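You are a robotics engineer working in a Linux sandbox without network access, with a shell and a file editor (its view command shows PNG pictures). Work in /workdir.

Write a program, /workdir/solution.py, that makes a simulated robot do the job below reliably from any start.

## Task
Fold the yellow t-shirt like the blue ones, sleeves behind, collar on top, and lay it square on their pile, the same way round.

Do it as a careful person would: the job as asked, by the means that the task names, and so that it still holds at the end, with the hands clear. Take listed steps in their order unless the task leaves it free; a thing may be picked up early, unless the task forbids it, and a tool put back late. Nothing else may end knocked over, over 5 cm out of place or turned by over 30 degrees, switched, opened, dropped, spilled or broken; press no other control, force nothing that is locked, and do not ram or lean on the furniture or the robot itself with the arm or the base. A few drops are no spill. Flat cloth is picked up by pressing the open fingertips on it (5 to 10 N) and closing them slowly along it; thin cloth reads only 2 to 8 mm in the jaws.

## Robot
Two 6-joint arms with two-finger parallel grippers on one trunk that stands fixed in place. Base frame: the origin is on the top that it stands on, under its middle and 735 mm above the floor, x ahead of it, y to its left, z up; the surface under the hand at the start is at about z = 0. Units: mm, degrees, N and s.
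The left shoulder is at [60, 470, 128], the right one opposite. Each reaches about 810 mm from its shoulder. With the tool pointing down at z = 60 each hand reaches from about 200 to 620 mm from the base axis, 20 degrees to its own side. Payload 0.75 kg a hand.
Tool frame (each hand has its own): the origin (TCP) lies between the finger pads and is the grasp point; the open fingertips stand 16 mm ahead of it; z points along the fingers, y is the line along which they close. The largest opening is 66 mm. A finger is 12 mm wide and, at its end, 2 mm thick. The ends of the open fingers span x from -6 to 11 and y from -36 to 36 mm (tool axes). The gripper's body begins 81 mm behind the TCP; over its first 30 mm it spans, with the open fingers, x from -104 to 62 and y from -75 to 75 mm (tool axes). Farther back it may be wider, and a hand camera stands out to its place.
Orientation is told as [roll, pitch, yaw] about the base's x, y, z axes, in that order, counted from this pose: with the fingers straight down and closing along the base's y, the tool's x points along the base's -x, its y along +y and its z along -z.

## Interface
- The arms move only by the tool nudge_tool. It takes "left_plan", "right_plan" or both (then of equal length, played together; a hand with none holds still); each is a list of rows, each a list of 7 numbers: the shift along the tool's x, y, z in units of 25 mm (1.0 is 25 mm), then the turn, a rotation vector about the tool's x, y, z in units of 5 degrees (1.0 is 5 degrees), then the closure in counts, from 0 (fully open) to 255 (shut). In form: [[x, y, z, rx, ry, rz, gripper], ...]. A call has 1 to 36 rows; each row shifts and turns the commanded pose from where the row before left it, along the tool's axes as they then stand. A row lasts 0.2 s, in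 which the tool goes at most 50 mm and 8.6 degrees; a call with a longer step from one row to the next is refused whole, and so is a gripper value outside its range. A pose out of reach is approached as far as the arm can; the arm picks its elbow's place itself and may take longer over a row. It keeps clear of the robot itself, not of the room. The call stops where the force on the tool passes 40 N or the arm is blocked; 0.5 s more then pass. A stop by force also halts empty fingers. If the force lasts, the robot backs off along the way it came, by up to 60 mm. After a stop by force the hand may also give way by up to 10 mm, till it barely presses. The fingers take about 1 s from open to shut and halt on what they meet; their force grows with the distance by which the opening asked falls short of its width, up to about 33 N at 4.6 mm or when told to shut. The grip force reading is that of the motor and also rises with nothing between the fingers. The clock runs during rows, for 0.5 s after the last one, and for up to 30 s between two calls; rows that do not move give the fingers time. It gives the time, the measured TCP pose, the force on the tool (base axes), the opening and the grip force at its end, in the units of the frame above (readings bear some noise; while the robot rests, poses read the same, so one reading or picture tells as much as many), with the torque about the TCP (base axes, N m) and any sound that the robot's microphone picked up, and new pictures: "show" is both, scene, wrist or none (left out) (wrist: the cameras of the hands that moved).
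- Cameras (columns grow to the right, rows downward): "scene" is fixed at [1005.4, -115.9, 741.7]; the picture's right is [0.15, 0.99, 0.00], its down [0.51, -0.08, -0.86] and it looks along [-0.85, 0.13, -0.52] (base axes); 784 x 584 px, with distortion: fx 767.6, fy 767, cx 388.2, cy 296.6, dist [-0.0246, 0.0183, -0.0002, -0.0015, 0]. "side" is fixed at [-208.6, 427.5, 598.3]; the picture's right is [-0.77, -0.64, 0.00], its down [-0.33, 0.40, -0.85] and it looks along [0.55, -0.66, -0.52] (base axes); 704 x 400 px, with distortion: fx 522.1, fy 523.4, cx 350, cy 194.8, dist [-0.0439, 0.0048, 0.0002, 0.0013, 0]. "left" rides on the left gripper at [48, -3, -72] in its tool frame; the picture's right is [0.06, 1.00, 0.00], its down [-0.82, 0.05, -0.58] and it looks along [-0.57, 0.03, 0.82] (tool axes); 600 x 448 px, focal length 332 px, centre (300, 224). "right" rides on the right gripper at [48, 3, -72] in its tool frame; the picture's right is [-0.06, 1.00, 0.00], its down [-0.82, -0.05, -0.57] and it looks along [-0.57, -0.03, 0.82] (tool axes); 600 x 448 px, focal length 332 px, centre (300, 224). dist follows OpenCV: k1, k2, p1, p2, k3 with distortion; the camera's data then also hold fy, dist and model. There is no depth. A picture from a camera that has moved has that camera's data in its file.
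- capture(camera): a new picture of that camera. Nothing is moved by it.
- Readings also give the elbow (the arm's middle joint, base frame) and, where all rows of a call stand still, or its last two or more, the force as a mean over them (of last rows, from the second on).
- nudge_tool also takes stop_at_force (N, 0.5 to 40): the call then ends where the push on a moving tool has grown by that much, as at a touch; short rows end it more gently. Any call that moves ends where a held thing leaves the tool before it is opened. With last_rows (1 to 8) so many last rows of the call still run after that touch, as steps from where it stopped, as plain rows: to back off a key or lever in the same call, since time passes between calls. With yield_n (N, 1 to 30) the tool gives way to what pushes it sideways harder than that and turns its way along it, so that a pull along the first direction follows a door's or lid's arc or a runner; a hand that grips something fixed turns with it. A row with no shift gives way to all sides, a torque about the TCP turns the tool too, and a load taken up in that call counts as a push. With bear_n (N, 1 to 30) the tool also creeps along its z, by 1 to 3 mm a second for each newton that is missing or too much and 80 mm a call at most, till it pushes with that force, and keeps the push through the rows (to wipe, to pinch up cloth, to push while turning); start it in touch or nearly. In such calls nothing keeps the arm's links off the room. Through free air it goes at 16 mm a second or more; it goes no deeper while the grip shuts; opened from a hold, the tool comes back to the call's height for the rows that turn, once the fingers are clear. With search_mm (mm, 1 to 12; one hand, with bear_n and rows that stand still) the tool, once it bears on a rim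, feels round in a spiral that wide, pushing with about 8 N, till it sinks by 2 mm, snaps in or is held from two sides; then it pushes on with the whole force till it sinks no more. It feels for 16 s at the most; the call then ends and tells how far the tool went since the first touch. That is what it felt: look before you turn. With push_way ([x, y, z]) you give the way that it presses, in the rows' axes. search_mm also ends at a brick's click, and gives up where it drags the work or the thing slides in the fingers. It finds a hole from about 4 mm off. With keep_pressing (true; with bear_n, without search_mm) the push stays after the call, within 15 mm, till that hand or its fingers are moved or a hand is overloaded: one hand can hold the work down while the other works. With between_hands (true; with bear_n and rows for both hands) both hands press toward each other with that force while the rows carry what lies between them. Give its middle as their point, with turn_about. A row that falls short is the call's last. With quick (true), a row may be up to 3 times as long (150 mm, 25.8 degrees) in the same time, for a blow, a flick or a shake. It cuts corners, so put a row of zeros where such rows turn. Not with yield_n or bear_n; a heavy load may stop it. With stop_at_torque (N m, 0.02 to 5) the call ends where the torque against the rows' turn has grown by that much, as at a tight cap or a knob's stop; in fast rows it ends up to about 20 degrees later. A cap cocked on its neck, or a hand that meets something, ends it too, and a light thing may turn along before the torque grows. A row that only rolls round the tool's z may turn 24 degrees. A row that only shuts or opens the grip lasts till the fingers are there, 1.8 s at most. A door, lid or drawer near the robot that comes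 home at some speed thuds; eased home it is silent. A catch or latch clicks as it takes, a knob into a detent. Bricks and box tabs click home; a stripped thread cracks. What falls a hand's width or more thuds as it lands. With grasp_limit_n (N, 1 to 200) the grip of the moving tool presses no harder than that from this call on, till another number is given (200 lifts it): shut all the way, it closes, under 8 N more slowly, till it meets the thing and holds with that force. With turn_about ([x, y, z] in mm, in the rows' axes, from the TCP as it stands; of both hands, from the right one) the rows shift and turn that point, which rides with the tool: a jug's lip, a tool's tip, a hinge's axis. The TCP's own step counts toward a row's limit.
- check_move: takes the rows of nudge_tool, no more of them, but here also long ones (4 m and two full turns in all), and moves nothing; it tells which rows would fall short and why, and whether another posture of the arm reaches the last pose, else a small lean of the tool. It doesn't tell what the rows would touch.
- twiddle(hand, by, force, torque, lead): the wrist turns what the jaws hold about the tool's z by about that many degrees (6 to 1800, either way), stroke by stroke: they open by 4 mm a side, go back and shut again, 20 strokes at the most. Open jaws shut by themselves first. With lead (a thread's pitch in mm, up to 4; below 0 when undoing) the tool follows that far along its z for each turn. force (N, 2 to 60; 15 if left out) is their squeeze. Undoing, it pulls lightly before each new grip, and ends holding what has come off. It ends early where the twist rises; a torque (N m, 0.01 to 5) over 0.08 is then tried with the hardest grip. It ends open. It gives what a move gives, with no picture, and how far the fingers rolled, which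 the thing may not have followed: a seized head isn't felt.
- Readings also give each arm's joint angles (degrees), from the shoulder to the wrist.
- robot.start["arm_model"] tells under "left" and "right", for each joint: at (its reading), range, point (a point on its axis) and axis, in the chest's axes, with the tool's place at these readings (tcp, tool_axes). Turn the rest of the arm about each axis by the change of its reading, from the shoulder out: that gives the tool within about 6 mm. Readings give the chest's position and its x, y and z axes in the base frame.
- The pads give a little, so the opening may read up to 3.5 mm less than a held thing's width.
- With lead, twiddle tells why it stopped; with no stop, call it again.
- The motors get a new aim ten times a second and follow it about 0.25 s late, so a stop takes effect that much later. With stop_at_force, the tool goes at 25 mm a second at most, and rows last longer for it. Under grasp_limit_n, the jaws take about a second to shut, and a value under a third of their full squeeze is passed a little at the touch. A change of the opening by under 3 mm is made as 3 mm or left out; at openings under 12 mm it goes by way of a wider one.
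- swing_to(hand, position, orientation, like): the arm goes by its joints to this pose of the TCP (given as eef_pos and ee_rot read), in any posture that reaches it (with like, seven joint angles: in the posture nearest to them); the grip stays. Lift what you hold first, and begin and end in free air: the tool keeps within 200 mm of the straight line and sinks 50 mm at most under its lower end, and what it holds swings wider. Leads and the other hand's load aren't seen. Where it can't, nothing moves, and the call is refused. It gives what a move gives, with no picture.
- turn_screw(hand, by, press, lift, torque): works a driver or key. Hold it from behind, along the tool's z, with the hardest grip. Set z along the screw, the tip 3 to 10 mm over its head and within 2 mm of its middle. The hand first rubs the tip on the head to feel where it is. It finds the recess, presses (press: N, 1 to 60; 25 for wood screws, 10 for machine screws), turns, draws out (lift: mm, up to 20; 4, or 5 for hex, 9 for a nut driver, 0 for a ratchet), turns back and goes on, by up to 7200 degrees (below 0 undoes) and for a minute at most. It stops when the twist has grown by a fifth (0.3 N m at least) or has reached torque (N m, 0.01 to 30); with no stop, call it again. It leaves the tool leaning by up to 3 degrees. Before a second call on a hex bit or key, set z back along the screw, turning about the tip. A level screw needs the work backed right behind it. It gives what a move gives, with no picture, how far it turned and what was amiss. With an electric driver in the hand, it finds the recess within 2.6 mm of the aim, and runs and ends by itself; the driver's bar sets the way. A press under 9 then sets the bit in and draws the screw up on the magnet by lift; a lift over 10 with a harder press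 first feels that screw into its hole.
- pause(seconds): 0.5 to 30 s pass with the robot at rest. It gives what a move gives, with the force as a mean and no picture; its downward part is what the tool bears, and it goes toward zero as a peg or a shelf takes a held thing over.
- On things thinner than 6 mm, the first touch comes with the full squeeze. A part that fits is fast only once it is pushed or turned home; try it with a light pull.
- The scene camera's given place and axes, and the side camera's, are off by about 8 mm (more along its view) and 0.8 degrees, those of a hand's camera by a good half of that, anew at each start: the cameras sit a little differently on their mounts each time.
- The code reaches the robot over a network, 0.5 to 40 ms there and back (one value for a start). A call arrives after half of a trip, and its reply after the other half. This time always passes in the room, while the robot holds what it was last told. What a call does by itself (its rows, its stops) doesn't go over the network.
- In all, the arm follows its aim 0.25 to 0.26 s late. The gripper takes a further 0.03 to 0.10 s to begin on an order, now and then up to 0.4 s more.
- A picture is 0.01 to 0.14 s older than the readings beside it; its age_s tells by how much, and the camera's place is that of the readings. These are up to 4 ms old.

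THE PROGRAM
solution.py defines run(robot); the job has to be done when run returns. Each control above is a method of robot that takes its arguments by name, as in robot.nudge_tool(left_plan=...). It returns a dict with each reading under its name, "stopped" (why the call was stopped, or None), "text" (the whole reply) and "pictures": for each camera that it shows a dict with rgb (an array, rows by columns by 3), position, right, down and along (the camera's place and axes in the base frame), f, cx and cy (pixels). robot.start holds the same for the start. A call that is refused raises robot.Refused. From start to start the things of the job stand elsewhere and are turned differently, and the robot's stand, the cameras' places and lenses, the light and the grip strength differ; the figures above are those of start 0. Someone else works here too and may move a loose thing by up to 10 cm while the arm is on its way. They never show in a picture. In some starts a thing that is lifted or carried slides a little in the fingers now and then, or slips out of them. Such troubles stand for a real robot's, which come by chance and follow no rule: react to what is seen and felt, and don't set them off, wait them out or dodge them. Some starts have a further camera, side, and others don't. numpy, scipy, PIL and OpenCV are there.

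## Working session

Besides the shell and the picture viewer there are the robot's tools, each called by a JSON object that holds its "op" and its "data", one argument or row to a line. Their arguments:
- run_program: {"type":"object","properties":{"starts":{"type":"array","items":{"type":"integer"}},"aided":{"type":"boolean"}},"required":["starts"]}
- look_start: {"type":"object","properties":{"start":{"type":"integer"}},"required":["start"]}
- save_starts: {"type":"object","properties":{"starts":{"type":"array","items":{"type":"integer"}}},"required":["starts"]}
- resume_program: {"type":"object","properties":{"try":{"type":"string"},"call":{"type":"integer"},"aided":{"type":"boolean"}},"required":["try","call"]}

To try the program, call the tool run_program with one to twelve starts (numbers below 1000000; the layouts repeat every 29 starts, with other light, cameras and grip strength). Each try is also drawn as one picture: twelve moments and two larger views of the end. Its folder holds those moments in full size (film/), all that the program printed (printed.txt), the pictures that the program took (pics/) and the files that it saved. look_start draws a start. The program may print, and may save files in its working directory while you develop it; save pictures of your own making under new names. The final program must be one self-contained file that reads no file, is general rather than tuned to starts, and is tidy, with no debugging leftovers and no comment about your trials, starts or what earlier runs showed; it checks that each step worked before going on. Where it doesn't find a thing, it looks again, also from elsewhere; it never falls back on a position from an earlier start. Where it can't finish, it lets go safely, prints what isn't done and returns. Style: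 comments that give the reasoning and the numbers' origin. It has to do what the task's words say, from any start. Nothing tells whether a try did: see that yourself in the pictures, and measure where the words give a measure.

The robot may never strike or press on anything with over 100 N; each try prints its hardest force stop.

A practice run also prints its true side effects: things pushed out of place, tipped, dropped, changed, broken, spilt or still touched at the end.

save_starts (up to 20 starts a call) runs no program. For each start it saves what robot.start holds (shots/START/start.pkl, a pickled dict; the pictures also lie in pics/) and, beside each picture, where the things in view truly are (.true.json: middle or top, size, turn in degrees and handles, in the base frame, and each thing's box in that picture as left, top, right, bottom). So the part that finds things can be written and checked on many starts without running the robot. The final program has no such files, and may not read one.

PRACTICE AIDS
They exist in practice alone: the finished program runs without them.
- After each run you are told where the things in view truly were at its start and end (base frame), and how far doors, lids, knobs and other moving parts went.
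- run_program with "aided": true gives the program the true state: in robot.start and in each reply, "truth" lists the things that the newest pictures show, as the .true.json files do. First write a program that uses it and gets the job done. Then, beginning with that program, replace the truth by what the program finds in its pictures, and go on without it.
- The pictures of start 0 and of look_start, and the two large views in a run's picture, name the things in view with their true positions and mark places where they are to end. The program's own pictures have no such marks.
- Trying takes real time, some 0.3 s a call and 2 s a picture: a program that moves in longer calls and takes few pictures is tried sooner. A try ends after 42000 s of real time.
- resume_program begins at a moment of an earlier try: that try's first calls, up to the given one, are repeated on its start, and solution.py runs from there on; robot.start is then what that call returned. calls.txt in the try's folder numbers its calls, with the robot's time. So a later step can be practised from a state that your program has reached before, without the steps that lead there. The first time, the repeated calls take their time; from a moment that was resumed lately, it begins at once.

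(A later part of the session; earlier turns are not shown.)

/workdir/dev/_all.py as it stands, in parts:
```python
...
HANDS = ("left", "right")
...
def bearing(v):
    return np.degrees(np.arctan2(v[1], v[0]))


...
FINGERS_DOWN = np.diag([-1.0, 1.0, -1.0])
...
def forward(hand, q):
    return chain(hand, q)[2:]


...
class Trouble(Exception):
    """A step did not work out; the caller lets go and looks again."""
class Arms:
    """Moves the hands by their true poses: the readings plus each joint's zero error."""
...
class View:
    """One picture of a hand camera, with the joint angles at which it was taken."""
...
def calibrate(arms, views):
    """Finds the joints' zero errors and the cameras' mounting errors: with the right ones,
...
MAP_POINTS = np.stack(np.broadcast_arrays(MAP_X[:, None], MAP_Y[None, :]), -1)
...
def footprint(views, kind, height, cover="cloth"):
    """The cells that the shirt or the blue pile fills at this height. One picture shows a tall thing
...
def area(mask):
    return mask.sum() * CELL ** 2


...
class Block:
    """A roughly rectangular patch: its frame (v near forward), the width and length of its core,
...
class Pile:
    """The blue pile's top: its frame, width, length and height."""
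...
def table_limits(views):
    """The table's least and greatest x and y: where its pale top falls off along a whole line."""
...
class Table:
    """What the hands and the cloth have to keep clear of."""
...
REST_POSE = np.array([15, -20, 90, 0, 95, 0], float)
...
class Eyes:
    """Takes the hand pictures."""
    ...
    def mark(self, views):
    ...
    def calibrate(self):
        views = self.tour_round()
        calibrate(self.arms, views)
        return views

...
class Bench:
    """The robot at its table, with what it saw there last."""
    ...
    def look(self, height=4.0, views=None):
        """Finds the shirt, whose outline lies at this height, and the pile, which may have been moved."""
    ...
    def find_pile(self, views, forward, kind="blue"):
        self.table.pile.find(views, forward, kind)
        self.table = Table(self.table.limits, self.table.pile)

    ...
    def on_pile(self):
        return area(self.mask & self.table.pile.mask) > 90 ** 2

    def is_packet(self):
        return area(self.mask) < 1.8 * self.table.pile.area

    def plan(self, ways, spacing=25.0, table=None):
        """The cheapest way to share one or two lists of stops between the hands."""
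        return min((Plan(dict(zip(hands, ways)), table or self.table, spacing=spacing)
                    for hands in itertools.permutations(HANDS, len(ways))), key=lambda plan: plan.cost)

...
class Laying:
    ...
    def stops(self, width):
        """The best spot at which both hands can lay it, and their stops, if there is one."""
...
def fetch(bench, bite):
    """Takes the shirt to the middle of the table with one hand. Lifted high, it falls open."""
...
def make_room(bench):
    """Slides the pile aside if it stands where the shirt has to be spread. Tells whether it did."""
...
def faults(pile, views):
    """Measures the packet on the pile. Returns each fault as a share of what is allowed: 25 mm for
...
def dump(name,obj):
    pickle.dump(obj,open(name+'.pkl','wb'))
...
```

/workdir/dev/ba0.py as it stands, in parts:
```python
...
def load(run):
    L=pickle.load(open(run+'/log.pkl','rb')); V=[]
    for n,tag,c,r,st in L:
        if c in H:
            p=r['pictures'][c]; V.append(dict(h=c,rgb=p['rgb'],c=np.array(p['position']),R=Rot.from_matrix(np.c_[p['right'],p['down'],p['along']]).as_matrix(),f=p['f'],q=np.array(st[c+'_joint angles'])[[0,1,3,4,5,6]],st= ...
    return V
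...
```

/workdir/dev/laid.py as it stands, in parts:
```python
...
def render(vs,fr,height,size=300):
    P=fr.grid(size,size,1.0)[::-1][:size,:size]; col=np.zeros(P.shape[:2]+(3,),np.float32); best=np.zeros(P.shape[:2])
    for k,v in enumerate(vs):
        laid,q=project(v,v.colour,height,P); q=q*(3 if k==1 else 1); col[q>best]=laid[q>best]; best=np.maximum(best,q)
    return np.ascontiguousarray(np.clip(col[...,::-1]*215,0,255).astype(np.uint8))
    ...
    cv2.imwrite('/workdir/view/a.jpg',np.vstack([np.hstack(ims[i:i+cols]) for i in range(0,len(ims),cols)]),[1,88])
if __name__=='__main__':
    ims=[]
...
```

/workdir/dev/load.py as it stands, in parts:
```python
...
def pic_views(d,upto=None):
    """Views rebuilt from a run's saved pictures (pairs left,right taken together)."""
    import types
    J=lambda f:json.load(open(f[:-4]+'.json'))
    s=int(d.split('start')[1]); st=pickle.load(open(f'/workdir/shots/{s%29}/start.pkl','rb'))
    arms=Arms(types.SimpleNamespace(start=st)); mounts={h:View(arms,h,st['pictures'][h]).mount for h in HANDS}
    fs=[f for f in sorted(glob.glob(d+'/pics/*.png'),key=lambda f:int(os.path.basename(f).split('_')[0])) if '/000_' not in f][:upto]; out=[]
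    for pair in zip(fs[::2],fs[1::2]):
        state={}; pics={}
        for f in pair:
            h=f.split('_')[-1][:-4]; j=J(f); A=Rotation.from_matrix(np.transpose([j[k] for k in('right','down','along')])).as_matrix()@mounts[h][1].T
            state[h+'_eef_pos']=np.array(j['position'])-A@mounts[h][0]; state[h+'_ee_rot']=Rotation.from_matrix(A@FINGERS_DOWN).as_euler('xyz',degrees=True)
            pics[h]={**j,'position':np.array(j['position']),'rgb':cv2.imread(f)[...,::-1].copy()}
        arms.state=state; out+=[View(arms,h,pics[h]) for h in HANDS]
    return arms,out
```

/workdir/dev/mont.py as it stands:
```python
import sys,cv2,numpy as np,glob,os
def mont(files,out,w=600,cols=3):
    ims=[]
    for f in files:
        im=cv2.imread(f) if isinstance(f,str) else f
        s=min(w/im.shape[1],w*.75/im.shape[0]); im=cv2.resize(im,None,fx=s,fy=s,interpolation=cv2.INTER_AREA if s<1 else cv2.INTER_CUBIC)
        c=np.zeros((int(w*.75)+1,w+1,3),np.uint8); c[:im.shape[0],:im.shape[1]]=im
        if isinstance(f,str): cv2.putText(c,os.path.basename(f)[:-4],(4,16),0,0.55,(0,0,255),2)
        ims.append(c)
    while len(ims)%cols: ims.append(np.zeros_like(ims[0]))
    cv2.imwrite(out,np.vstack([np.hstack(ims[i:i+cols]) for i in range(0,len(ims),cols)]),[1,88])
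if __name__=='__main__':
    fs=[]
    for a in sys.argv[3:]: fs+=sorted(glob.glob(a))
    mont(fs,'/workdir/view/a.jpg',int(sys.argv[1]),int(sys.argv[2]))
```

```bash
cd /workdir; cat src/b_see.py | sed -n 1,400p
```

```text
# ------------------------------------------------------------------ seeing
# Everything is read from a top view of the table that is put together from hand pictures.

CELL = 2.0                                   # mm a cell of the top view
MAP_X, MAP_Y = np.arange(-220, 780, CELL), np.arange(-780, 780, CELL)
MAP_POINTS = np.stack(np.broadcast_arrays(MAP_X[:, None], MAP_Y[None, :]), -1)


def cells(xy):
    """(column, row) in the top view, as OpenCV counts them."""
    xy = np.asarray(xy, float)
    return np.stack([xy[..., 1] - MAP_Y[0], xy[..., 0] - MAP_X[0]], -1) / CELL


def places(cell):
    cell = np.asarray(cell, float)
    return np.stack([cell[..., 1] * CELL + MAP_X[0], cell[..., 0] * CELL + MAP_Y[0]], -1)


def sample(grid, xy):
    """The top view's values at places on the table."""
    c = np.rint(cells(xy)).astype(int)
    return grid[np.clip(c[..., 1], 0, grid.shape[0] - 1), np.clip(c[..., 0], 0, grid.shape[1] - 1)]


def disc(radius):
    size = 2 * int(radius) + 1
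    return cv2.getStructuringElement(cv2.MORPH_ELLIPSE, (size, size))


def largest_patch(mask):
    count, labels, stats, _ = cv2.connectedComponentsWithStats(mask.astype(np.uint8))
    return labels == 1 + np.argmax(stats[1:, cv2.CC_STAT_AREA]) if count > 1 else np.zeros(mask.shape, bool)


def own_fingers(views):
    """The pixels that a camera's own open fingers hide: those that stay dark in all views."""
    light = np.percentile([v.rgb.max(2) for v in views], 85, axis=0)
    dark = cv2.morphologyEx((light < 0.55 * np.median(light[:100])).astype(np.uint8), cv2.MORPH_OPEN, disc(3))
    mask = np.zeros_like(dark)
    middle = dark.shape[1] // 2
    for half in (np.s_[:, :middle], np.s_[:, middle:]):
        finger = np.zeros_like(dark)
        finger[half] = largest_patch(dark[half])
        if finger.any():
            cv2.fillConvexPoly(mask, cv2.convexHull(cv2.findNonZero(finger)), 1)
    return cv2.dilate(mask, disc(5)) > 0


def mark_clear(arms, view, fingers):
    """Notes on the view which pixels no part of the robot can hide."""
    other = OTHER[view.hand]
    hidden = fingers.astype(np.uint8)
    for *centre, radius in arm_balls(other, view.read[other] + arms.zero_error[other]):
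        depth = (centre - view.place) @ view.axes[:, 2]
        distance = np.linalg.norm(centre - view.place)
        if depth > 0.4 * distance:       # else it is far outside the picture
            cv2.circle(hidden, tuple(np.int32(view.pixels(np.array(centre)))),
                       int((radius + 12) * view.f * distance / depth ** 2), 1, -1)
    view.clear = hidden == 0


def mark_colours(view):
    """Notes on the view its colours as shares of the table's white, which takes out the
    colour cast, and which pixels show what. In such shares of red, green and blue the
    shirt is 1 : 0.88 : 0.44, its print 1 : 0.41 : 0.32 and the pile 0.5 : 0.73 : 1."""
    rgb = cv2.GaussianBlur(view.rgb.astype(np.float32), (0, 0), 0.6)
    low, high = rgb.min(2), rgb.max(2)
    pale = view.clear & (low > 0.6 * high)
    pale &= low >= np.percentile(low[pale], 50) if pale.any() else False
    view.colour = rgb / (np.median(rgb[pale], axis=0) if pale.any() else np.float32(200))
    # In a bright picture the shirt's red is cut off first; its green tells what it would have been.
    view.colour[..., 0] = np.maximum(view.colour[..., 0], view.colour[..., 1] / 0.88 * (rgb[..., 0] > 248))
    r, g, b = np.moveaxis(view.colour, -1, 0) + 0.02
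    view.printed = (r > 1.6 * g) & (r > 0.25)
    warm = view.printed | (r > 0.97 * g) & (b < 0.72 * r) & (g > 1.25 * b) & (r > 0.12)
    # Other colours of the print and dark creases count where the shirt surrounds them.
    view.shirt = warm | ndimage.binary_fill_holes(warm) & ((b < 0.8 * g) | (b < 0.25))
    # Where the pile's blue is cut off, it still has more green than red.
    view.blue = (b > 1.35 * r) & (b > 1.12 * g) | (rgb[..., 2] > 245) & (g > 1.1 * r)
    view.cloth = view.shirt | view.blue


def project(view, image, height, points=MAP_POINTS):
    """An image of the view laid on the level plane at this height, and how well each cell
    is seen: 0 where hidden, and the more, the nearer and the more from above."""
    points = np.dstack([points, np.full(points.shape[:2], height)])
    pixels = view.pixels(points).astype(np.float32)
    seen = cv2.remap(view.clear.astype(np.float32), pixels, None, cv2.INTER_LINEAR) > 0.99
    distance = np.linalg.norm(points - view.place, axis=2)
    quality = seen * (view.place[2] - height) / distance * (500.0 / distance) ** 2
    return cv2.remap(image.astype(np.float32), pixels, None, cv2.INTER_LINEAR), quality.astype(np.float32)


def top_view(views, height=2.0):
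    """The colours of each cell from the view that sees it best, and whether any does."""
    colour = np.zeros(MAP_POINTS.shape[:2] + (3,), np.float32)
    best = np.zeros(MAP_POINTS.shape[:2], np.float32)
    for view in views:
        laid, quality = project(view, view.colour, height)
        colour[quality > best] = laid[quality > best]
        best = np.maximum(best, quality)
    return colour, best > 0


def footprint(views, kind, height, cover="cloth"):
    """The cells that the shirt or the blue pile fills at this height. One picture shows a tall thing
    stretched away from the camera, so a cell counts only if no view sees past it. cover: what may hide it."""
    found = np.zeros(MAP_POINTS.shape[:2], bool)
    bare = found.copy()
    for view in views:
        laid, quality = project(view, np.dstack([getattr(view, kind), getattr(view, cover)]), height)
        found |= (quality > 0) & (laid[..., 0] > 0.5)
        bare |= (quality > 0) & (laid[..., 1] < 0.5)
    return largest_patch(cv2.morphologyEx(np.uint8(found & ~bare), cv2.MORPH_OPEN, disc(2)))


def area(mask):
    return mask.sum() * CELL ** 2


def signed_distance(mask):
    """Distance to a patch's edge, below zero inside it."""
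    return (ndimage.distance_transform_edt(~mask) - ndimage.distance_transform_edt(mask)) * CELL


def rim(mask, spacing=3.0):
    """A patch's outline as evenly spaced places, counter-clockwise seen from above."""
    points = places(max(cv2.findContours(np.uint8(mask), cv2.RETR_EXTERNAL, cv2.CHAIN_APPROX_NONE)[0], key=len)[:, 0])
    points = ndimage.gaussian_filter1d(points, 1.0, axis=0, mode="wrap")
    ring = np.vstack([points, points[:1]])
    along = np.r_[0, np.cumsum(np.linalg.norm(np.diff(ring, axis=0), axis=1))]
    return np.stack([np.interp(np.arange(0, along[-1], spacing), along, ring[:, k]) for k in (0, 1)], 1)


class Frame:
    """A garment's own axes on the table: u across it, v toward its collar."""

    def __init__(self, origin, forward):
        self.origin, self.v = np.asarray(origin, float), unit(forward)
        self.u = -across(self.v)

    def place(self, uv):
        return self.origin + np.asarray(uv, float) @ np.array([self.u, self.v])

    def local(self, xy):
        return (np.asarray(xy, float) - self.origin) @ np.array([self.u, self.v]).T

    def grid(self, width, length, spacing=CELL):
        """Places that cover a rectangle about the origin: rows along v, columns along u."""
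        u, v = (np.arange(-size / 2, size / 2 + 1e-6, spacing) for size in (width, length))
        return self.place(np.stack(np.broadcast_arrays(u[None, :], v[:, None]), -1))


class Block:
    """A roughly rectangular patch: its frame (v near forward), the width and length of its core,
    and how far it reaches to -u, -v, +u and +v."""

    def __init__(self, mask, forward=None):
        outline, inner = rim(mask), MAP_POINTS[mask]
        # Four times their angle is the same for all edges of a rectangle; odd bits cancel out.
        edges = np.radians(bearing((np.roll(outline, -12, axis=0) - outline).T))
        angle = np.angle(np.exp(4j * edges).sum()) / 4
        for _ in range(3):
            off = np.angle(np.exp(4j * (edges - angle))) / 4
            angle += np.average(off, weights=np.exp(-(off / 0.17) ** 2))
        ways = heading(np.degrees(angle) + np.arange(0, 360, 90)).T
        frame = Frame((0, 0), ways[np.argmax(np.std(inner @ ways.T, axis=0) if forward is None else ways @ forward)])
        core = []
        for along in frame.local(inner).T:
            # The core is where the patch is at least half as broad as it mostly is.
            counts, marks = np.histogram(along, np.arange(along.min() - 4, along.max() + 5, 1.0))
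            counts = ndimage.gaussian_filter1d(counts.astype(float), 2.0)
            core.append(marks[np.flatnonzero(counts > np.percentile(counts, 70) / 2)[[0, -1]]] + 0.5)
        self.frame = Frame(frame.place(np.mean(core, axis=1)), frame.v)
        self.width, self.length = np.ptp(core, axis=1)
        self.outline = self.frame.local(outline)
        self.reach = np.r_[-self.outline.min(0), self.outline.max(0)]
        self.fill = area(mask) / np.ptp(self.outline, axis=0).prod()

    def lower_corners(self):
        return self.frame.place([self.outline[np.argmax(self.outline @ [side, -1.2])] for side in (-1, 1)])


def fine_detail(image):
    """Light and dark lines some 3 to 8 cells wide, as shares of the brightness around them."""
    return cv2.GaussianBlur(image, (0, 0), 1.0) / (cv2.GaussianBlur(image, (0, 0), 4.0) + 0.02) - 1


def surface_height(views, points, heights):
    """The height at which the views, laid on these places, agree best on the weave and seams."""
    scores = []
    for height in heights:
        total, weight, own = 0.0, 0.0, 0.0
        for view in views:
            laid, quality = project(view, view.colour.sum(2), height, points)
            quality = cv2.erode(quality, disc(6))
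            detail = np.tanh(fine_detail(laid) / 0.02) * quality
            total, own, weight = total + detail, own + detail ** 2, weight + quality
        scores.append((total ** 2 - own).sum() / ((weight ** 2).sum() + 1e-9))
    return heights[np.argmax(ndimage.gaussian_filter1d(scores, 1.0))]


class Pile:
    """The blue pile's top: its frame, width, length and height."""

    def __init__(self, views):
        self.height = 30.0
        top = self.find(views)
        self.height = surface_height(views, top.frame.grid(top.width - 45, top.length - 45), np.arange(22.0, 100, 3))
        top = self.find(views)
        # The collar's rib and seams are the only lines on the top, so they tell its end.
        brightness = top_view(views, self.height)[0].sum(2)
        lines = fine_detail(sample(brightness, top.frame.grid(0.55 * top.width, top.length - 36))) ** 2
        third = len(lines) // 3
        self.frame = Frame(top.frame.origin, top.frame.v * np.sign(lines[-third:].mean() - lines[:third].mean()))
        # Below the top, the rounded edges bulge some 5 mm farther out.
        self.width, self.length = top.reach[:2] + top.reach[2:] + 10
        self.area = area(self.mask)
        self.top = self.height + 10       # where it bears a load, which is up to 10 mm higher than it looks

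    def find(self, views, forward=None, kind="blue"):
        """Finds where it stands now, with its collar about toward forward."""
        mask = footprint(views, kind, self.height)
        if area(mask) < 100 ** 2:
            raise Trouble("the blue pile is not in view")
        top = Block(mask, forward)
        self.mask, self.frame = mask, top.frame
        return top

    def balls(self):
        tops = self.frame.grid(self.width - 50, self.length - 60, spacing=(self.width - 50) / 4).reshape(-1, 2)
        return np.c_[tops, np.full(len(tops), self.height - 22), np.full(len(tops), 28)]


def table_limits(views):
    """The table's least and greatest x and y: where its pale top falls off along a whole line."""
    colour, seen = top_view(views, 0.0)
    cloth = (colour.max(2) > 0.4) & ((colour[..., 2] > 1.2 * colour[..., 0]) | (colour[..., 0] > 1.5 * colour[..., 2]))
    pale = np.where(cv2.dilate(np.uint8(cloth), disc(4)), np.nan, colour.min(2) * seen)
    limits = np.zeros((2, 2))
    # The robot stands on the table, so the edges lie beyond the pole's foot and the arms' plates.
    for axis, (strip, along, inner) in enumerate([(pale[:, np.abs(MAP_Y) < 300], MAP_X, (-40, 300)),
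                                                  (pale[MAP_X > 200].T, MAP_Y, (-550, 550))]):
        for end, outward in enumerate((-1, 1)):
            drop = np.nansum(np.clip(outward * (strip[:-4] - strip[4:]), 0, 0.25), axis=1)
            limits[end, axis] = along[2 + np.argmax(drop * (outward * (along[2:-2] - inner[end]) > 0))]
    return limits


def free_room(xy):
    """How far places lie from the pole's foot and the arms' plates."""
    fixed = [((0, 0), POLE_FOOT)] + [(shoulder(hand)[:2], ARM_PLATE) for hand in HANDS]
    return np.min([np.linalg.norm(xy - np.array(centre), axis=-1) - radius for centre, radius in fixed], axis=0)


class Table:
    """What the hands and the cloth have to keep clear of."""

    def __init__(self, limits, pile, pushing=False):
        self.limits, self.pile = limits, pile
        self.balls = FIXED_BALLS if pushing else np.vstack([FIXED_BALLS, pile.balls()])
        self.room = np.minimum(free_room(MAP_POINTS), signed_distance(pile.mask) - 6)

    def inside(self, xy):
        """How far places lie inside the table's edges."""
        return np.minimum(xy - self.limits[0], self.limits[1] - xy).min(-1)
```

```bash
cd /workdir; cat src/f_fold.py; cat dev/tclean.py; cat runs/033_start299/pics/1264_right.json; ls runs/033_start299/pics/*.png | xargs -n1 basename | sort -n | tr '\n' ' ' | sed 's/_left.png/L/g; s/_right.png/R/g' | cut -c1-1500
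```

```text
# ------------------------------------------------------------------ folding

def arch(start, end, closing, z_end):
    """Stops that turn pinched cloth over from start to end, along a low arch that keeps it just
    slack. Toward the end the fingers point back at the fold, so that the flap lies flat."""
    way, reach = unit(end - start), np.linalg.norm(end - start) / 2
    back = -35 * heading(closing) @ way
    stops = [stop(start + way * reach * along, z_end + 0.8 * reach * up, closing, back * share, EASY)
             for along, up, share in ((0.45, 0.65, 0), (1.0, 1.0, 0.2), (1.55, 0.65, 0.8))]
    return stops + withdrawal(end, z_end, closing, back, 12 * way)


def crease(pile, v):
    """How far from the middle a side is folded. The packet widens by some 20 mm when it is turned over, and by
    more if the collar lies toward the pole, where one side is folded with a single hand. The flap is widest
    at the hem, where a narrow one would spring open."""
    return pile.width / 2 - np.interp(v, [0, SHOULDERS], [15, 7]) - 4 * (against(pile) == 180)


def loose_ends(bench, frame, side, bite):
    """Where to pinch the sleeve and the hem's corner of one side, as far as they lie beyond the
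    crease, and where each of these points would lie if the shirt were quite flat."""
    outline, inward = frame.local(bench.outline), np.array([side * (bite - 10) / 2, 0])
    beyond = side * outline[:, 0] - crease(bench.table.pile, outline[:, 1])
    upper, lower, ends = outline[:, 1] > ARMPIT - 40, outline[:, 1] < 90, []
    if beyond[upper].max() > 22:
        # While the shirt hangs by its hem, a shoulder may roll under. Flat, it reaches as far out as the body;
        # the sleeve is drawn in by about 0.4 of what it lacks.
        whole = frame.local(rim(bench.mask))
        end, seen = sleeve_end(outline, side), sleeve_end(whole, side)
        shoulder_out = np.max(side * whole[whole[:, 1] > SHOULDERS - 17, 0], initial=100)
        rolled_under = 0.4 * short_of(shoulder_out, BODY_WIDTH / 2) * (side * seen[0] > BODY_WIDTH / 2 - 10)
        ends.append((end, end + [side * rolled_under, (CUFF - seen[1]) / 2]))
    if beyond[lower].max() > 22:
        v = outline[np.argmax(outline @ [side, -1.2]), 1] + 18
        ends.append([(side * np.max(side * outline[np.abs(outline[:, 1] - v) < 6, 0]), v)] * 2)
    return [np.array(pair) - inward for pair in ends]


def fold_side(bench, frame, side):
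    """Folds one side with its sleeve onto the back: with both hands at once where they
    reach, else the sleeve first. Returns the shirt's frame after that."""
    pile, misses = bench.table.pile, 0
    unmoved = np.array([point for point in frame.local(rim(bench.mask, 12.0)) if side * point[0] < 40])
    for _ in range(5):
        bite = 24 + 5 * misses
        ends = loose_ends(bench, frame, side, bite)
        if not ends:
            break
        ways, closing = [], bearing(frame.u)
        for end, (u, v) in ends:
            # What is rolled under is first drawn out, or it would stay as a pleat on the chest.
            start, out, goal = frame.place([end, (u, v), (2 * side * crease(pile, v) - u, v)])
            ways.append(approach(start, closing) + [stop(out, 16, closing, 0, FIRM)] + arch(out, goal, closing, 14))
        plan = bench.plan(ways)
        if plan.cost > AWKWARD and len(ways) > 1:
            plan = bench.plan(ways[:1])
        try:
            bench.pinch(plan, bite + 10)
            bench.lay_down(plan)
        except Trouble:
            bench.let_go()
            misses += 1
        bench.look()
        starts = [[*frame.place((u, BODY_LENGTH / 2 + v)), bearing(frame.v)]
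                  for u, v in ((0, 0), (60, 0), (-60, 0), (0, 60), (0, -60))]
        frame, miss = fit_flat(bench.mask, starts, unmoved)
        if miss > 20:
            raise Trouble("the shirt got rumpled while a side was folded")
    return frame


BITES = (24, 30, 36)       # mm of cloth that a pinch takes in


def until_done(bench, act, done, failure, height):
    """Acts and looks until the step is seen to be done. After a trouble the next pinch takes more cloth."""
    for bite in BITES:
        try:
            act(bite)
        except Trouble:
            bench.let_go()
        bench.look(height)
        if done():
            return
    raise Trouble(failure)


def fold_in_half(bench, forward):
    """Carries the hem up to the collar. The front of the chest stays on the table and so stays smooth."""
    pile = bench.table.pile

    def act(bite):
        strip = Block(bench.mask, forward)
        frame, closing = strip.frame, bearing(strip.frame.v)
        grips, opening = edge_grips(strip.lower_corners(), frame.origin, bite)
        # The fold comes midway between the hem's two places, and that is to be a pile's length from the top.
        end = min(2 * (strip.reach[3] - pile.length - 3) + strip.reach[1], strip.reach[3] - 22)
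        # A corner that its side fold has dragged inward is drawn out again, by 20 mm at most.
        out = np.abs(frame.local([xy for xy, _ in grips])[:, 0])
        goals = np.clip(crease(pile, 0) - 20, out + 2, out + 20) * [-1, 1]
        for inset in (0, 20, 40):       # close to the pole, the hands reach only some way in from the hem
            plan = bench.plan([approach(xy + inset * frame.v, closing)
                               + arch(xy + inset * frame.v, frame.place((u, end - inset)), closing, 22)
                               for u, (xy, _) in zip(goals, grips)], 35.0)
            if plan.cost < IMPOSSIBLE:
                break
        bench.pinch(plan, opening)
        bench.lay_down(plan)

    def folded():
        return Block(bench.mask, forward).length < BODY_LENGTH - 60

    check_size(bench, forward, BODY_LENGTH - 10, "the sides are not folded straight")
    until_done(bench, act, folded, "the hem could not be picked up", 12.0)
    check_size(bench, forward, pile.length, "the shirt did not fold in half")


def check_size(bench, forward, length, failure):
    """Gives up on a fold that later steps cannot make neat any more."""
    block, pile = Block(bench.mask, forward), bench.table.pile
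    if not (-70 < block.width - pile.width < 15 and -45 < block.length - length < 32
            and block.reach[[0, 2]].sum() < pile.width + 50):
        raise Trouble(failure)


def turning_plan(bench, forward, bite):
    """A plan that lifts the packet by its fold and lays it face up on the pile."""
    pile, packet = bench.table.pile, Block(bench.mask, forward)
    frame, depth = packet.frame, packet.reach[[1, 3]].sum()
    # Each side flap is some 70 mm wide. Held near its middle, it stays shut while the packet hangs.
    grips, _ = edge_grips(packet.lower_corners(), frame.origin, bite, 32.0)
    # The hands part by 10 mm, since a slack fold sags and draws its corners in.
    half, closing = np.linalg.norm(grips[0][0] - grips[1][0]) / 2 + 5, bearing(frame.v)
    # The fold comes to lie 23 mm beyond the fingertips.
    spot = Frame(pile.frame.place((0, 23 - (pile.length + depth) / 4)), pile.frame.v)
    # The sleeves may slip out below. If they brushed the pile on the way, the two halves would splay.
    high, ways = pile.top + depth + 35, []
    for side, (xy, _) in zip((-1, 1), grips):
        ways.append(approach(xy, closing, 2) + [stop(xy + 45 * frame.v, 100, closing, 0, EASY),
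                                                stop(xy + 0.7 * depth * frame.v, high, closing)]
                    + laying_stops(spot, -side * half, depth, 25, closing, pile.top, 22))
    return bench.plan(ways, 30.0)
import sys; sys.path.insert(0,'/workdir/dev')
from fake import *
import types,glob
from load import vload
R,S=sys.argv[1].split('/'); S=int(S)
M=types.ModuleType('M'); exec(open('/workdir/solution.py').read(),M.__dict__)
r=f'/workdir/runs/{R}_start{S}/'; seq=sorted(glob.glob(r+'v_[0-9]*.pkl')); laid=glob.glob(r+'v_laid*.pkl')[0]
it=iter(seq[:1]+seq+[laid]*999); state=[r+'v_pile.pkl']
def survey(s):
    f=next(it); state[0]=laid if f==laid else state[0]; return vload(f)
M.Eyes.survey=survey; M.Eyes.calibrate=lambda s:[]; M.Eyes.inspect=lambda s,xy:vload(state[0]); M.Bench.unlike=lambda *a:0; M.ALLOWANCES=(float(sys.argv[2]),)
M.run(Fake(S))
{"position": [324.9, -120.4, 453.4], "right": [-0.0099, -0.9901, 0.1399], "down": [-0.978, 0.0386, 0.2048], "along": [-0.2082, -0.1348, -0.9687], "f": 332.5, "cx": 300.0, "cy": 224.0, "age_s": 0.014}000L 000R 000_scene.png 000_side.png 002L 003R 006L 007R 009L 010R 012L 013R 017L 018R 020L 021R 024L 025R 027L 028R 030L 031R 034L 035R 039L 040R 042L 043R 046R 048R 051R 054L 055R 057L 058R 061L 062R 093L 094R 096L 097R 100L 101R 125L 126R 128L 129R 132L 133R 156L 157R 159L 160R 162L 163R 179L 180R 182L 183R 186L 198L 199R 201L 202R 204L 217L 218R 220L 221R 225R 226L 240L 241R 243L 244R 252R 254R 256R 259R 260L 277L 278R 280L 281R 290R 292R 294R 304R 306R 308R 319R 321R 323R 335R 337R 339R 341L 342R 344L 345R 353R 355R 357R 359L 360R 362L 363R 380L 381R 383L 384R 386L 387R 405L 406R 408L 409R 411L 412R 429L 430R 432L 433R 435L 436R 456L 457R 459L 460R 462L 463R 481L 482R 484L 485R 487L 488R 501L 502R 504L 505R 507L 519L 520R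 522L 523R 525L 537L 538R 540L 541R 543R 544L 559L 560R 562L 563R 571R 573R 575R 583R 585R 587R 589R 590L 608L 609R 611L 612R 621R 623R 625R 636R 638R 640R 642L 643R 645L 646R 652R 654R 656R 658L 659R 661L 662R 664L 665R 668L 669R 671L 672R 674L 675R 677L 678R 680L 681R 683L 684R 686L 687R 689L 690R 692L 693R 695L 696R 698L 699R 701L 702R 704L 705R 707L 708R 710L 711R 713L 714R 716L 717R 719L 720R 722L 723R 726L 727R 729L 730R 732L 733R 735L 736R 738L 739R 741L 742R 744L 745R 747L 748R 750L 751R 753L 754R 756L 757R 759L 760R 762L 763R 765L 766R 768L 769R 771L 772R 774L 775R 777L 778R 780L 781R 783L 784R 786L 787R 789L 790R 793L 794R 796L 797R 799L 800R 802L 803R 805L 806R 808L 809R 811L 812R 814L 815R 817L 818R 820L 821R 823L 824R 826L 827R 829L 830R 832
```

```bash
cd /workdir; cat > dev/replay.py <<'E'
import sys; sys.path.insert(0,'/workdir/dev')
from load import *
import types,_all
class Replay:
    """Rebuilds views of a clean run from its saved pictures."""
    def __init__(s,d):
        s.d=d; st=pickle.load(open(f"/workdir/shots/{int(d.split('start')[1])%29}/start.pkl",'rb'))
        s.arms=Arms(types.SimpleNamespace(start=st)); s.mounts={h:View(s.arms,h,st['pictures'][h]).mount for h in HANDS}
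        s.files={int(os.path.basename(f).split('_')[0]):f for f in glob.glob(d+'/pics/*.png') if '/000_' not in f}
        s.nums=sorted(s.files); s.eyes=Eyes(s.arms)
        vs=s.views(s.nums[:20]); cf=f'/workdir/cache_{os.path.basename(d)}.pkl'.replace('/workdir/','/tmp/')
        if os.path.exists(cf): s.arms.__dict__.update(pickle.load(open(cf,'rb')))
        else:
            calibrate(s.arms,vs); pickle.dump({k:v for k,v in s.arms.__dict__.items() if k not in('robot','state')},open(cf,'wb'))
        s.cal=vs
    def hand(s,n): return s.files[n].split('_')[-1][:-4]
    def views(s,ns):
        out=[]
        for n in ns:
            state={}
            for h in HANDS:
                p,A=forward(h,REST_POSE); state[h+'_eef_pos']=p; state[h+'_ee_rot']=Rotation.from_matrix(A@FINGERS_DOWN).as_euler('xyz',degrees=True)
            for m in (n-1,n+1,n):
                if m in s.files:
                    h=s.hand(m); j=json.load(open(s.files[m][:-4]+'.json')); A=Rotation.from_matrix(np.transpose([j[k] for k in('right','down','along')])).as_matrix()@s.mounts[h][1].T
                    state[h+'_eef_pos']=np.array(j['position'])-A@s.mounts[h][0]; state[h+'_ee_rot']=Rotation.from_matrix(A@FINGERS_DOWN).as_euler('xyz',degrees=True)
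            s.arms.state=state
            out.append(View(s.arms,h,{**j,'position':np.array(j['position']),'rgb':cv2.imread(s.files[n])[...,::-1].copy()}))
        return s.eyes.mark(out)
    def bench(s):
        b=Bench.__new__(Bench); b.arms,b.eyes=s.arms,s.eyes; b.home=None
        b.table=Table(table_limits(s.views(s.nums[20:24])),Pile(s.views(s.nums[24:27]))); return b
E
cat > dev/t299.py <<'E'
from replay import *
r=Replay('/workdir/runs/033_start299'); b=r.bench(); p=b.table.pile
print(p.frame.origin,bearing(p.frame.v),p.width,p.length,p.height,b.table.limits)
b.home=p.frame
b.find_pile(r.views([652,654,656]),p.frame.v,'cloth'); print(p.frame.origin,bearing(p.frame.v))
b.look(views=r.views([658,659,661,662])); print(b.on_pile(),b.is_packet(),np.abs(MAP_POINTS[p.mask][:,1]).min())
def gs(plan):
    print('go_to_start',plan.cost,list(plan.paths),[np.round(w[:,:4]) for w in plan.stops.values()]); raise Trouble('x')
b.go_to_start=gs
for f in (lambda:make_room(b),lambda:fetch(b,24)):
    try: print(f())
    except Trouble as e: print('T',e)
E
cd dev; time python3 t299.py
```

```text
[ 157.7 -184.9] -21.36925459855532 187.55737313306196 221.9249132286198 34.0 [[ -54. -642.]
 [ 656.  746.]]
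[ 298.  -263.6] -5.839626620838032
True True 168.0
False
go_to_start 1077.237300559379 ['right'] [array([[ 338., -268.,  168.,   90.],
       [ 338., -268.,   93.,   90.],
       [ 338., -268.,   72.,   90.],
       [ 338., -268.,   61.,   90.],
       [ 338., -268.,  188.,   90.],
       [ 313.,   32.,  470.,   90.],
       [ 300.,  182.,  470.,   90.],
       [ 300.,  182.,  300.,   90.],
       [ 300.,  -38.,   30.,   90.],
       [ 300.,  -38.,   65.,   90.],
       [ 300.,  -38.,  130.,   90.]])]
T x
real	0m8.708s
user	0m10.792s
sys	0m0.716s
```

```bash
cd /workdir; nproc; cat > dev/hist.py <<'E'
from replay import *
from laid import render,sheet
from multiprocessing import Pool
def one(d):
    r=Replay(d); b=r.bench(); p=b.table.pile; ims=[]; N=r.nums; i=27; lines=[]; seq=[]
    while i<len(N)-2:
        t=N[i:i+3]
        if len({r.hand(n) for n in t})==1 and t[2]-t[0]<=7 and t[1]-t[0]>=2 and t[2]-t[1]>=2 and (t[2]+1 not in r.files) and (t[0]-1 not in r.files):
            vs=r.views(t); i+=3
            if area(footprint(vs,'blue',p.height))>0.9*p.area:
                b.find_pile(vs,p.frame.v); seq.append(None); continue
            blk=Block(footprint(vs,'cloth',p.height),p.frame.v); moved=np.linalg.norm(blk.frame.origin-p.frame.origin)>28
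            if moved: b.find_pile(vs,p.frame.v,'cloth')
            try: f=faults(p,vs)
            except Exception as e: f={str(e):9}
            k=max(f,key=f.get); im=render(vs,p.frame,62.); cv2.rectangle(im,(56,36),(244,264),(255,0,0),1)
            cv2.putText(im,f"{d[-3:]} #{t[0]} {'MOVED' if moved else ''} {p.frame.origin.astype(int)} {bearing(p.frame.v):.0f}",(2,14),0,.5,(0,0,255),1)
            cv2.putText(im,f"{f[k]:.2f} {k[-22:]}",(2,294),0,.55,(0,0,255),1)
            lines.append(f"{d[-3:]} #{t[0]} {'M' if moved else ' '} "+' '.join(f'{v:.2f}' for v in f.values())); seq.append((t[0],moved,im))
        else: i+=1
    return lines,seq
if __name__=='__main__':
    ds=sorted(glob.glob(f'/workdir/runs/{sys.argv[1]}_start*'))
    with Pool(4) as P: res=P.map(one,ds,1)
    print('            collar moved size edges stick square smooth')
    for l,_ in res: print('\n'.join(l)); print()
    pickle.dump(dict(zip(ds,res)),open(f'/tmp/hist{sys.argv[1]}.pkl','wb'))
E
cd dev; time OMP_NUM_THREADS=1 python3 hist.py 033
```

```text
2
            collar moved size edges stick square smooth
292 #288   0.33 0.00 0.64 0.45 0.56 0.10 0.39
292 #306 M 0.32 0.00 0.66 0.48 0.59 0.01 0.37
292 #317 M 0.36 0.00 0.82 0.60 0.79 0.15 0.38
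292 #330   0.37 0.00 0.85 0.58 0.77 0.14 0.37
292 #336   0.32 0.00 0.76 0.53 0.68 0.08 0.39

294 #264   0.73 0.00 0.71 0.57 1.13 1.07 0.55
294 #278   0.45 0.00 0.67 0.49 1.47 1.14 0.60
294 #292   0.45 0.00 0.67 0.49 1.39 1.12 0.48
294 #616   0.45 0.00 0.67 0.61 0.81 0.33 0.35
294 #634 M 0.40 0.00 0.56 0.41 0.67 0.03 0.35
294 #645 M 0.42 0.00 0.62 0.44 0.74 0.05 0.34
294 #657   0.39 0.00 0.67 0.66 0.90 0.08 0.34
294 #663   0.41 0.00 0.65 0.67 0.92 0.06 0.34

296 #284   1.05 0.00 0.57 0.74 1.03 0.40 0.32
296 #299   0.68 0.00 0.68 0.80 1.14 0.40 0.40
296 #313   0.67 0.00 0.88 0.76 1.07 0.35 0.32
296 #328   0.46 0.00 0.57 0.75 1.05 0.25 0.73
296 #347 M 0.48 0.00 0.63 0.50 0.63 0.32 0.81
296 #366 M 0.48 0.00 0.67 0.46 0.57 0.32 0.84
296 #567   0.23 0.00 0.73 0.65 1.09 0.71 0.97
296 #579   0.23 0.00 0.79 0.64 1.16 0.72 0.77
296 #593   0.55 0.00 0.64 0.64 1.02 0.84 0.83
296 #606   0.45 0.00 0.73 0.73 1.03 0.81 0.86
296 #621   0.55 0.00 0.78 0.77 1.16 1.02 1.13
296 #639 M 0.50 0.00 0.40 0.26 0.69 0.63 1.09
296 #843   0.31 0.00 0.48 0.59 0.78 0.83 0.34
296 #861 M 0.31 0.00 0.52 0.41 0.48 0.21 0.36
296 #873 M 0.34 0.00 0.41 0.45 0.55 0.38 0.33
296 #879   0.27 0.00 0.42 0.40 0.46 0.30 0.33

297 #254   0.91 0.00 0.60 0.53 0.68 0.56 0.77
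297 #268   0.95 0.00 0.60 0.51 0.63 0.42 0.86
297 #286 M 0.95 0.11 0.60 0.27 0.39 0.47 0.80
297 #306 M 1.00 0.00 0.72 0.39 0.48 0.53 0.89
297 #629   0.50 0.00 0.80 0.86 1.23 0.75 0.79
297 #644   0.41 0.00 0.76 0.70 0.59 0.36 1.37
297 #658   0.41 0.00 0.88 0.79 1.11 0.76 0.99
297 #677 M 0.50 0.53 0.76 0.17 0.80 0.63 1.12
297 #1030   0.73 0.00 0.20 0.14 0.28 0.09 0.78
297 #1048   0.68 0.00 0.16 1.17 1.62 0.13 0.81
297 #1060 M 0.41 0.00 0.44 0.17 0.26 0.01 0.74
297 #1071 M 0.68 0.00 0.28 0.08 0.26 0.01 0.79
297 #1084 M 0.64 0.00 0.28 0.13 0.25 0.02 0.77
297 #1090   0.64 0.00 0.24 0.13 0.26 0.01 0.79

298 #277   0.55 0.00 0.60 0.47 0.33 0.05 0.62
298 #296 M 0.55 0.00 0.64 0.35 0.53 0.06 0.64
298 #308   0.50 0.00 0.64 1.01 1.48 0.23 0.57
298 #320   0.50 0.00 0.68 1.10 1.64 0.11 0.60
298 #326   0.45 0.00 0.68 1.10 1.64 0.09 0.57

299 #290   0.91 0.00 0.55 0.34 1.00 0.89 0.34
299 #304   1.00 0.00 0.90 0.34 1.00 0.83 0.40
299 #319   0.91 0.00 0.82 0.39 1.17 1.16 0.36
299 #335   1.14 0.00 0.66 0.69 1.36 1.18 0.36
299 #353 M 1.09 0.02 0.50 0.34 0.85 0.73 0.38
299 #621   0.19 0.00 0.43 0.24 1.00 0.66 0.73
299 #636   0.35 0.00 0.38 0.24 0.63 0.54 1.17
299 #652 M 0.19 0.02 0.34 0.16 0.60 0.43 0.84
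299 #1247 M 0.30 0.00 0.42 0.13 0.58 0.42 1.15
299 #1260 M 0.45 0.00 0.34 0.20 0.61 0.23 1.05

300 #323   1.23 0.00 0.67 0.84 1.21 0.40 1.40
300 #337   0.77 0.00 0.70 0.89 1.28 0.50 1.47
300 #351   0.41 0.00 0.65 0.88 1.27 0.43 1.14
300 #370 M 0.91 0.00 0.55 0.33 0.40 0.20 1.59
300 #707   0.68 0.00 0.75 0.84 1.20 0.21 0.40
300 #721   0.73 0.00 0.81 0.84 1.19 0.22 0.40
300 #733   0.73 0.00 0.79 0.90 1.29 0.25 0.43
300 #747   0.73 0.00 0.82 0.96 1.40 0.40 0.42
300 #762   0.68 0.00 0.79 0.96 1.40 0.46 0.42
300 #779 M 0.77 0.00 0.79 0.65 1.13 0.41 0.48
300 #1076   0.32 0.00 0.70 0.60 0.94 0.41 0.78
300 #1091   0.76 0.00 0.74 0.37 0.60 0.46 0.38
300 #1104   0.50 0.00 0.68 0.50 0.53 0.03 0.66
300 #1121 M 0.27 0.00 0.85 0.50 0.63 0.02 0.74
300 #1131 M 0.45 0.01 0.69 0.37 0.46 0.01 0.66
300 #1144   0.55 0.00 0.73 0.45 0.41 0.11 0.74
300 #1150   0.41 0.00 0.76 0.45 0.46 0.13 0.74

303 #270   0.10 0.00 0.55 0.24 0.92 0.38 0.37
303 #284   0.36 0.00 0.55 0.28 0.65 0.36 0.64
303 #303 M 0.27 0.00 0.55 0.14 0.72 0.40 0.59
303 #310   0.27 0.00 0.59 0.12 0.72 0.37 0.59

304 #268   1.41 0.00 1.81 0.99 1.54 0.86 0.73
304 #283   0.91 0.00 1.73 0.94 1.55 0.75 0.42
304 #296   1.27 0.00 1.38 0.93 1.34 0.60 0.76
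304 #309   1.32 0.00 1.41 0.94 1.36 0.61 0.74
304 #324   0.50 0.00 1.48 1.00 1.47 0.58 0.40
304 #342 M 1.23 0.00 1.51 0.92 1.33 0.53 0.71
304 #360 M 0.45 0.00 1.34 0.90 1.30 0.42 0.41
304 #629   1.91 0.00 0.48 0.38 0.81 0.74 1.00
304 #644   1.86 0.00 0.56 0.41 1.08 0.86 0.75
304 #658   1.86 0.00 0.69 0.44 1.28 0.99 0.75
304 #673   2.64 0.00 0.48 0.48 1.06 0.88 0.69
304 #687   2.59 0.00 0.52 0.48 1.14 0.94 0.63
304 #706 M 2.36 0.36 0.52 0.38 1.09 0.96 1.01
304 #920   0.41 0.00 0.72 0.40 0.53 0.13 0.52
304 #938 M 0.14 0.00 0.76 0.25 0.54 0.21 0.41
304 #950 M 0.59 0.00 0.68 0.28 0.52 0.12 0.48
304 #960 M 0.45 0.00 0.68 0.25 0.52 0.24 0.39
304 #971 M 0.59 0.11 0.84 0.36 0.53 0.30 0.45
304 #977   0.41 0.00 0.72 0.24 0.46 0.17 0.49

305 #292   0.41 0.00 0.69 0.50 0.64 0.15 0.41
305 #306   0.26 0.00 0.64 0.42 0.50 0.02 0.39
305 #324 M 0.55 0.00 0.72 0.50 0.64 0.02 0.41
305 #335 M 0.24 0.00 0.65 0.47 0.58 0.03 0.36
305 #347 M 0.32 0.00 0.58 0.44 0.53 0.01 0.35
305 #359 M 0.32 0.00 0.59 0.45 0.56 0.02 0.44
305 #365   0.33 0.00 0.63 0.42 0.50 0.02 0.36

306 #301   0.39 0.00 0.64 0.67 1.13 0.38 0.48
306 #316   0.42 0.00 0.70 0.57 0.75 0.46 0.61
306 #335 M 0.36 0.00 0.41 0.36 0.76 0.06 0.60
306 #346 M 0.40 0.00 0.47 0.43 0.97 0.14 0.53
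306 #352   0.36 0.00 0.43 0.34 0.92 0.14 0.55
306 #367   0.38 0.00 0.44 0.29 0.78 0.06 0.55

307 #285   0.59 0.00 1.21 1.08 1.74 0.71 0.61
307 #301   3.27 0.00 1.32 1.19 1.87 0.74 0.69
307 #314   0.55 0.00 1.39 1.25 1.94 0.74 0.62
307 #329   0.59 0.00 1.42 1.25 1.93 0.82 0.61
307 #344   0.86 0.00 1.09 1.23 1.85 0.92 0.62
307 #362 M 0.68 0.00 0.99 0.93 1.63 0.79 0.72
307 #677   0.68 0.00 0.81 0.42 0.73 0.55 1.24
307 #690   0.64 0.00 0.77 0.43 0.72 0.52 1.14
307 #705   0.64 0.00 0.81 0.44 0.86 0.58 1.18
307 #723 M 0.59 0.00 0.77 0.20 0.76 0.48 1.24
307 #972   0.27 0.00 1.33 0.68 0.39 0.44 0.43
307 #990 M 0.24 0.30 1.25 0.39 0.40 0.10 0.41
307 #1271   0.77 0.00 0.81 1.13 1.68 0.31 0.39
307 #1285   0.73 0.00 0.79 1.09 1.61 0.37 0.37
307 #1301   0.82 0.00 0.84 1.15 1.72 0.33 0.37
307 #1319 M 0.64 0.00 0.85 0.76 1.13 0.23 0.42
307 #1725   0.82 0.00 1.17 1.33 2.01 0.73 0.88
307 #1740   0.82 0.00 1.42 1.56 2.40 0.84 0.56
307 #1754   0.86 0.00 1.64 1.80 2.80 1.09 0.44
307 #1768   0.86 0.00 1.87 2.00 3.13 0.99 0.61
307 #1785 M 0.73 0.00 1.11 1.04 1.53 0.61 0.44
307 #2153   0.27 0.00 0.81 0.90 1.02 0.26 0.36
307 #2165   0.30 0.00 0.89 0.90 0.86 0.30 0.42
307 #2183 M 0.27 0.00 0.97 0.35 0.88 0.37 0.30
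307 #2194 M 0.32 0.18 0.93 0.36 0.48 0.15 0.33
307 #2201   0.21 0.19 0.85 0.28 0.48 0.02 0.37

real	2m12.009s
user	3m30.282s
sys	0m22.142s
```

```bash
cd /workdir/dev; cat > hsheet.py <<'E'
import pickle,sys,cv2,numpy as np
res=pickle.load(open(f'/tmp/hist{sys.argv[1]}.pkl','rb')); ims=[]
for d,(l,seq) in res.items():
    if len(sys.argv)>2:
        ims+=[s[2] for s in seq if s and f'{d[-3:]}#{s[0]}' in sys.argv[2:]]
    else:
        for a,b in zip([None]+seq,seq):
            if a is None and b: ims.append(b[2])
cols=6 if len(ims)>15 else 5
while len(ims)%cols: ims.append(ims[0]*0)
cv2.imwrite('/workdir/view/a.jpg',np.vstack([np.hstack(ims[i:i+cols]) for i in range(0,len(ims),cols)]),[1,88])
E
python3 hsheet.py 033
```

```text
(no output)
```

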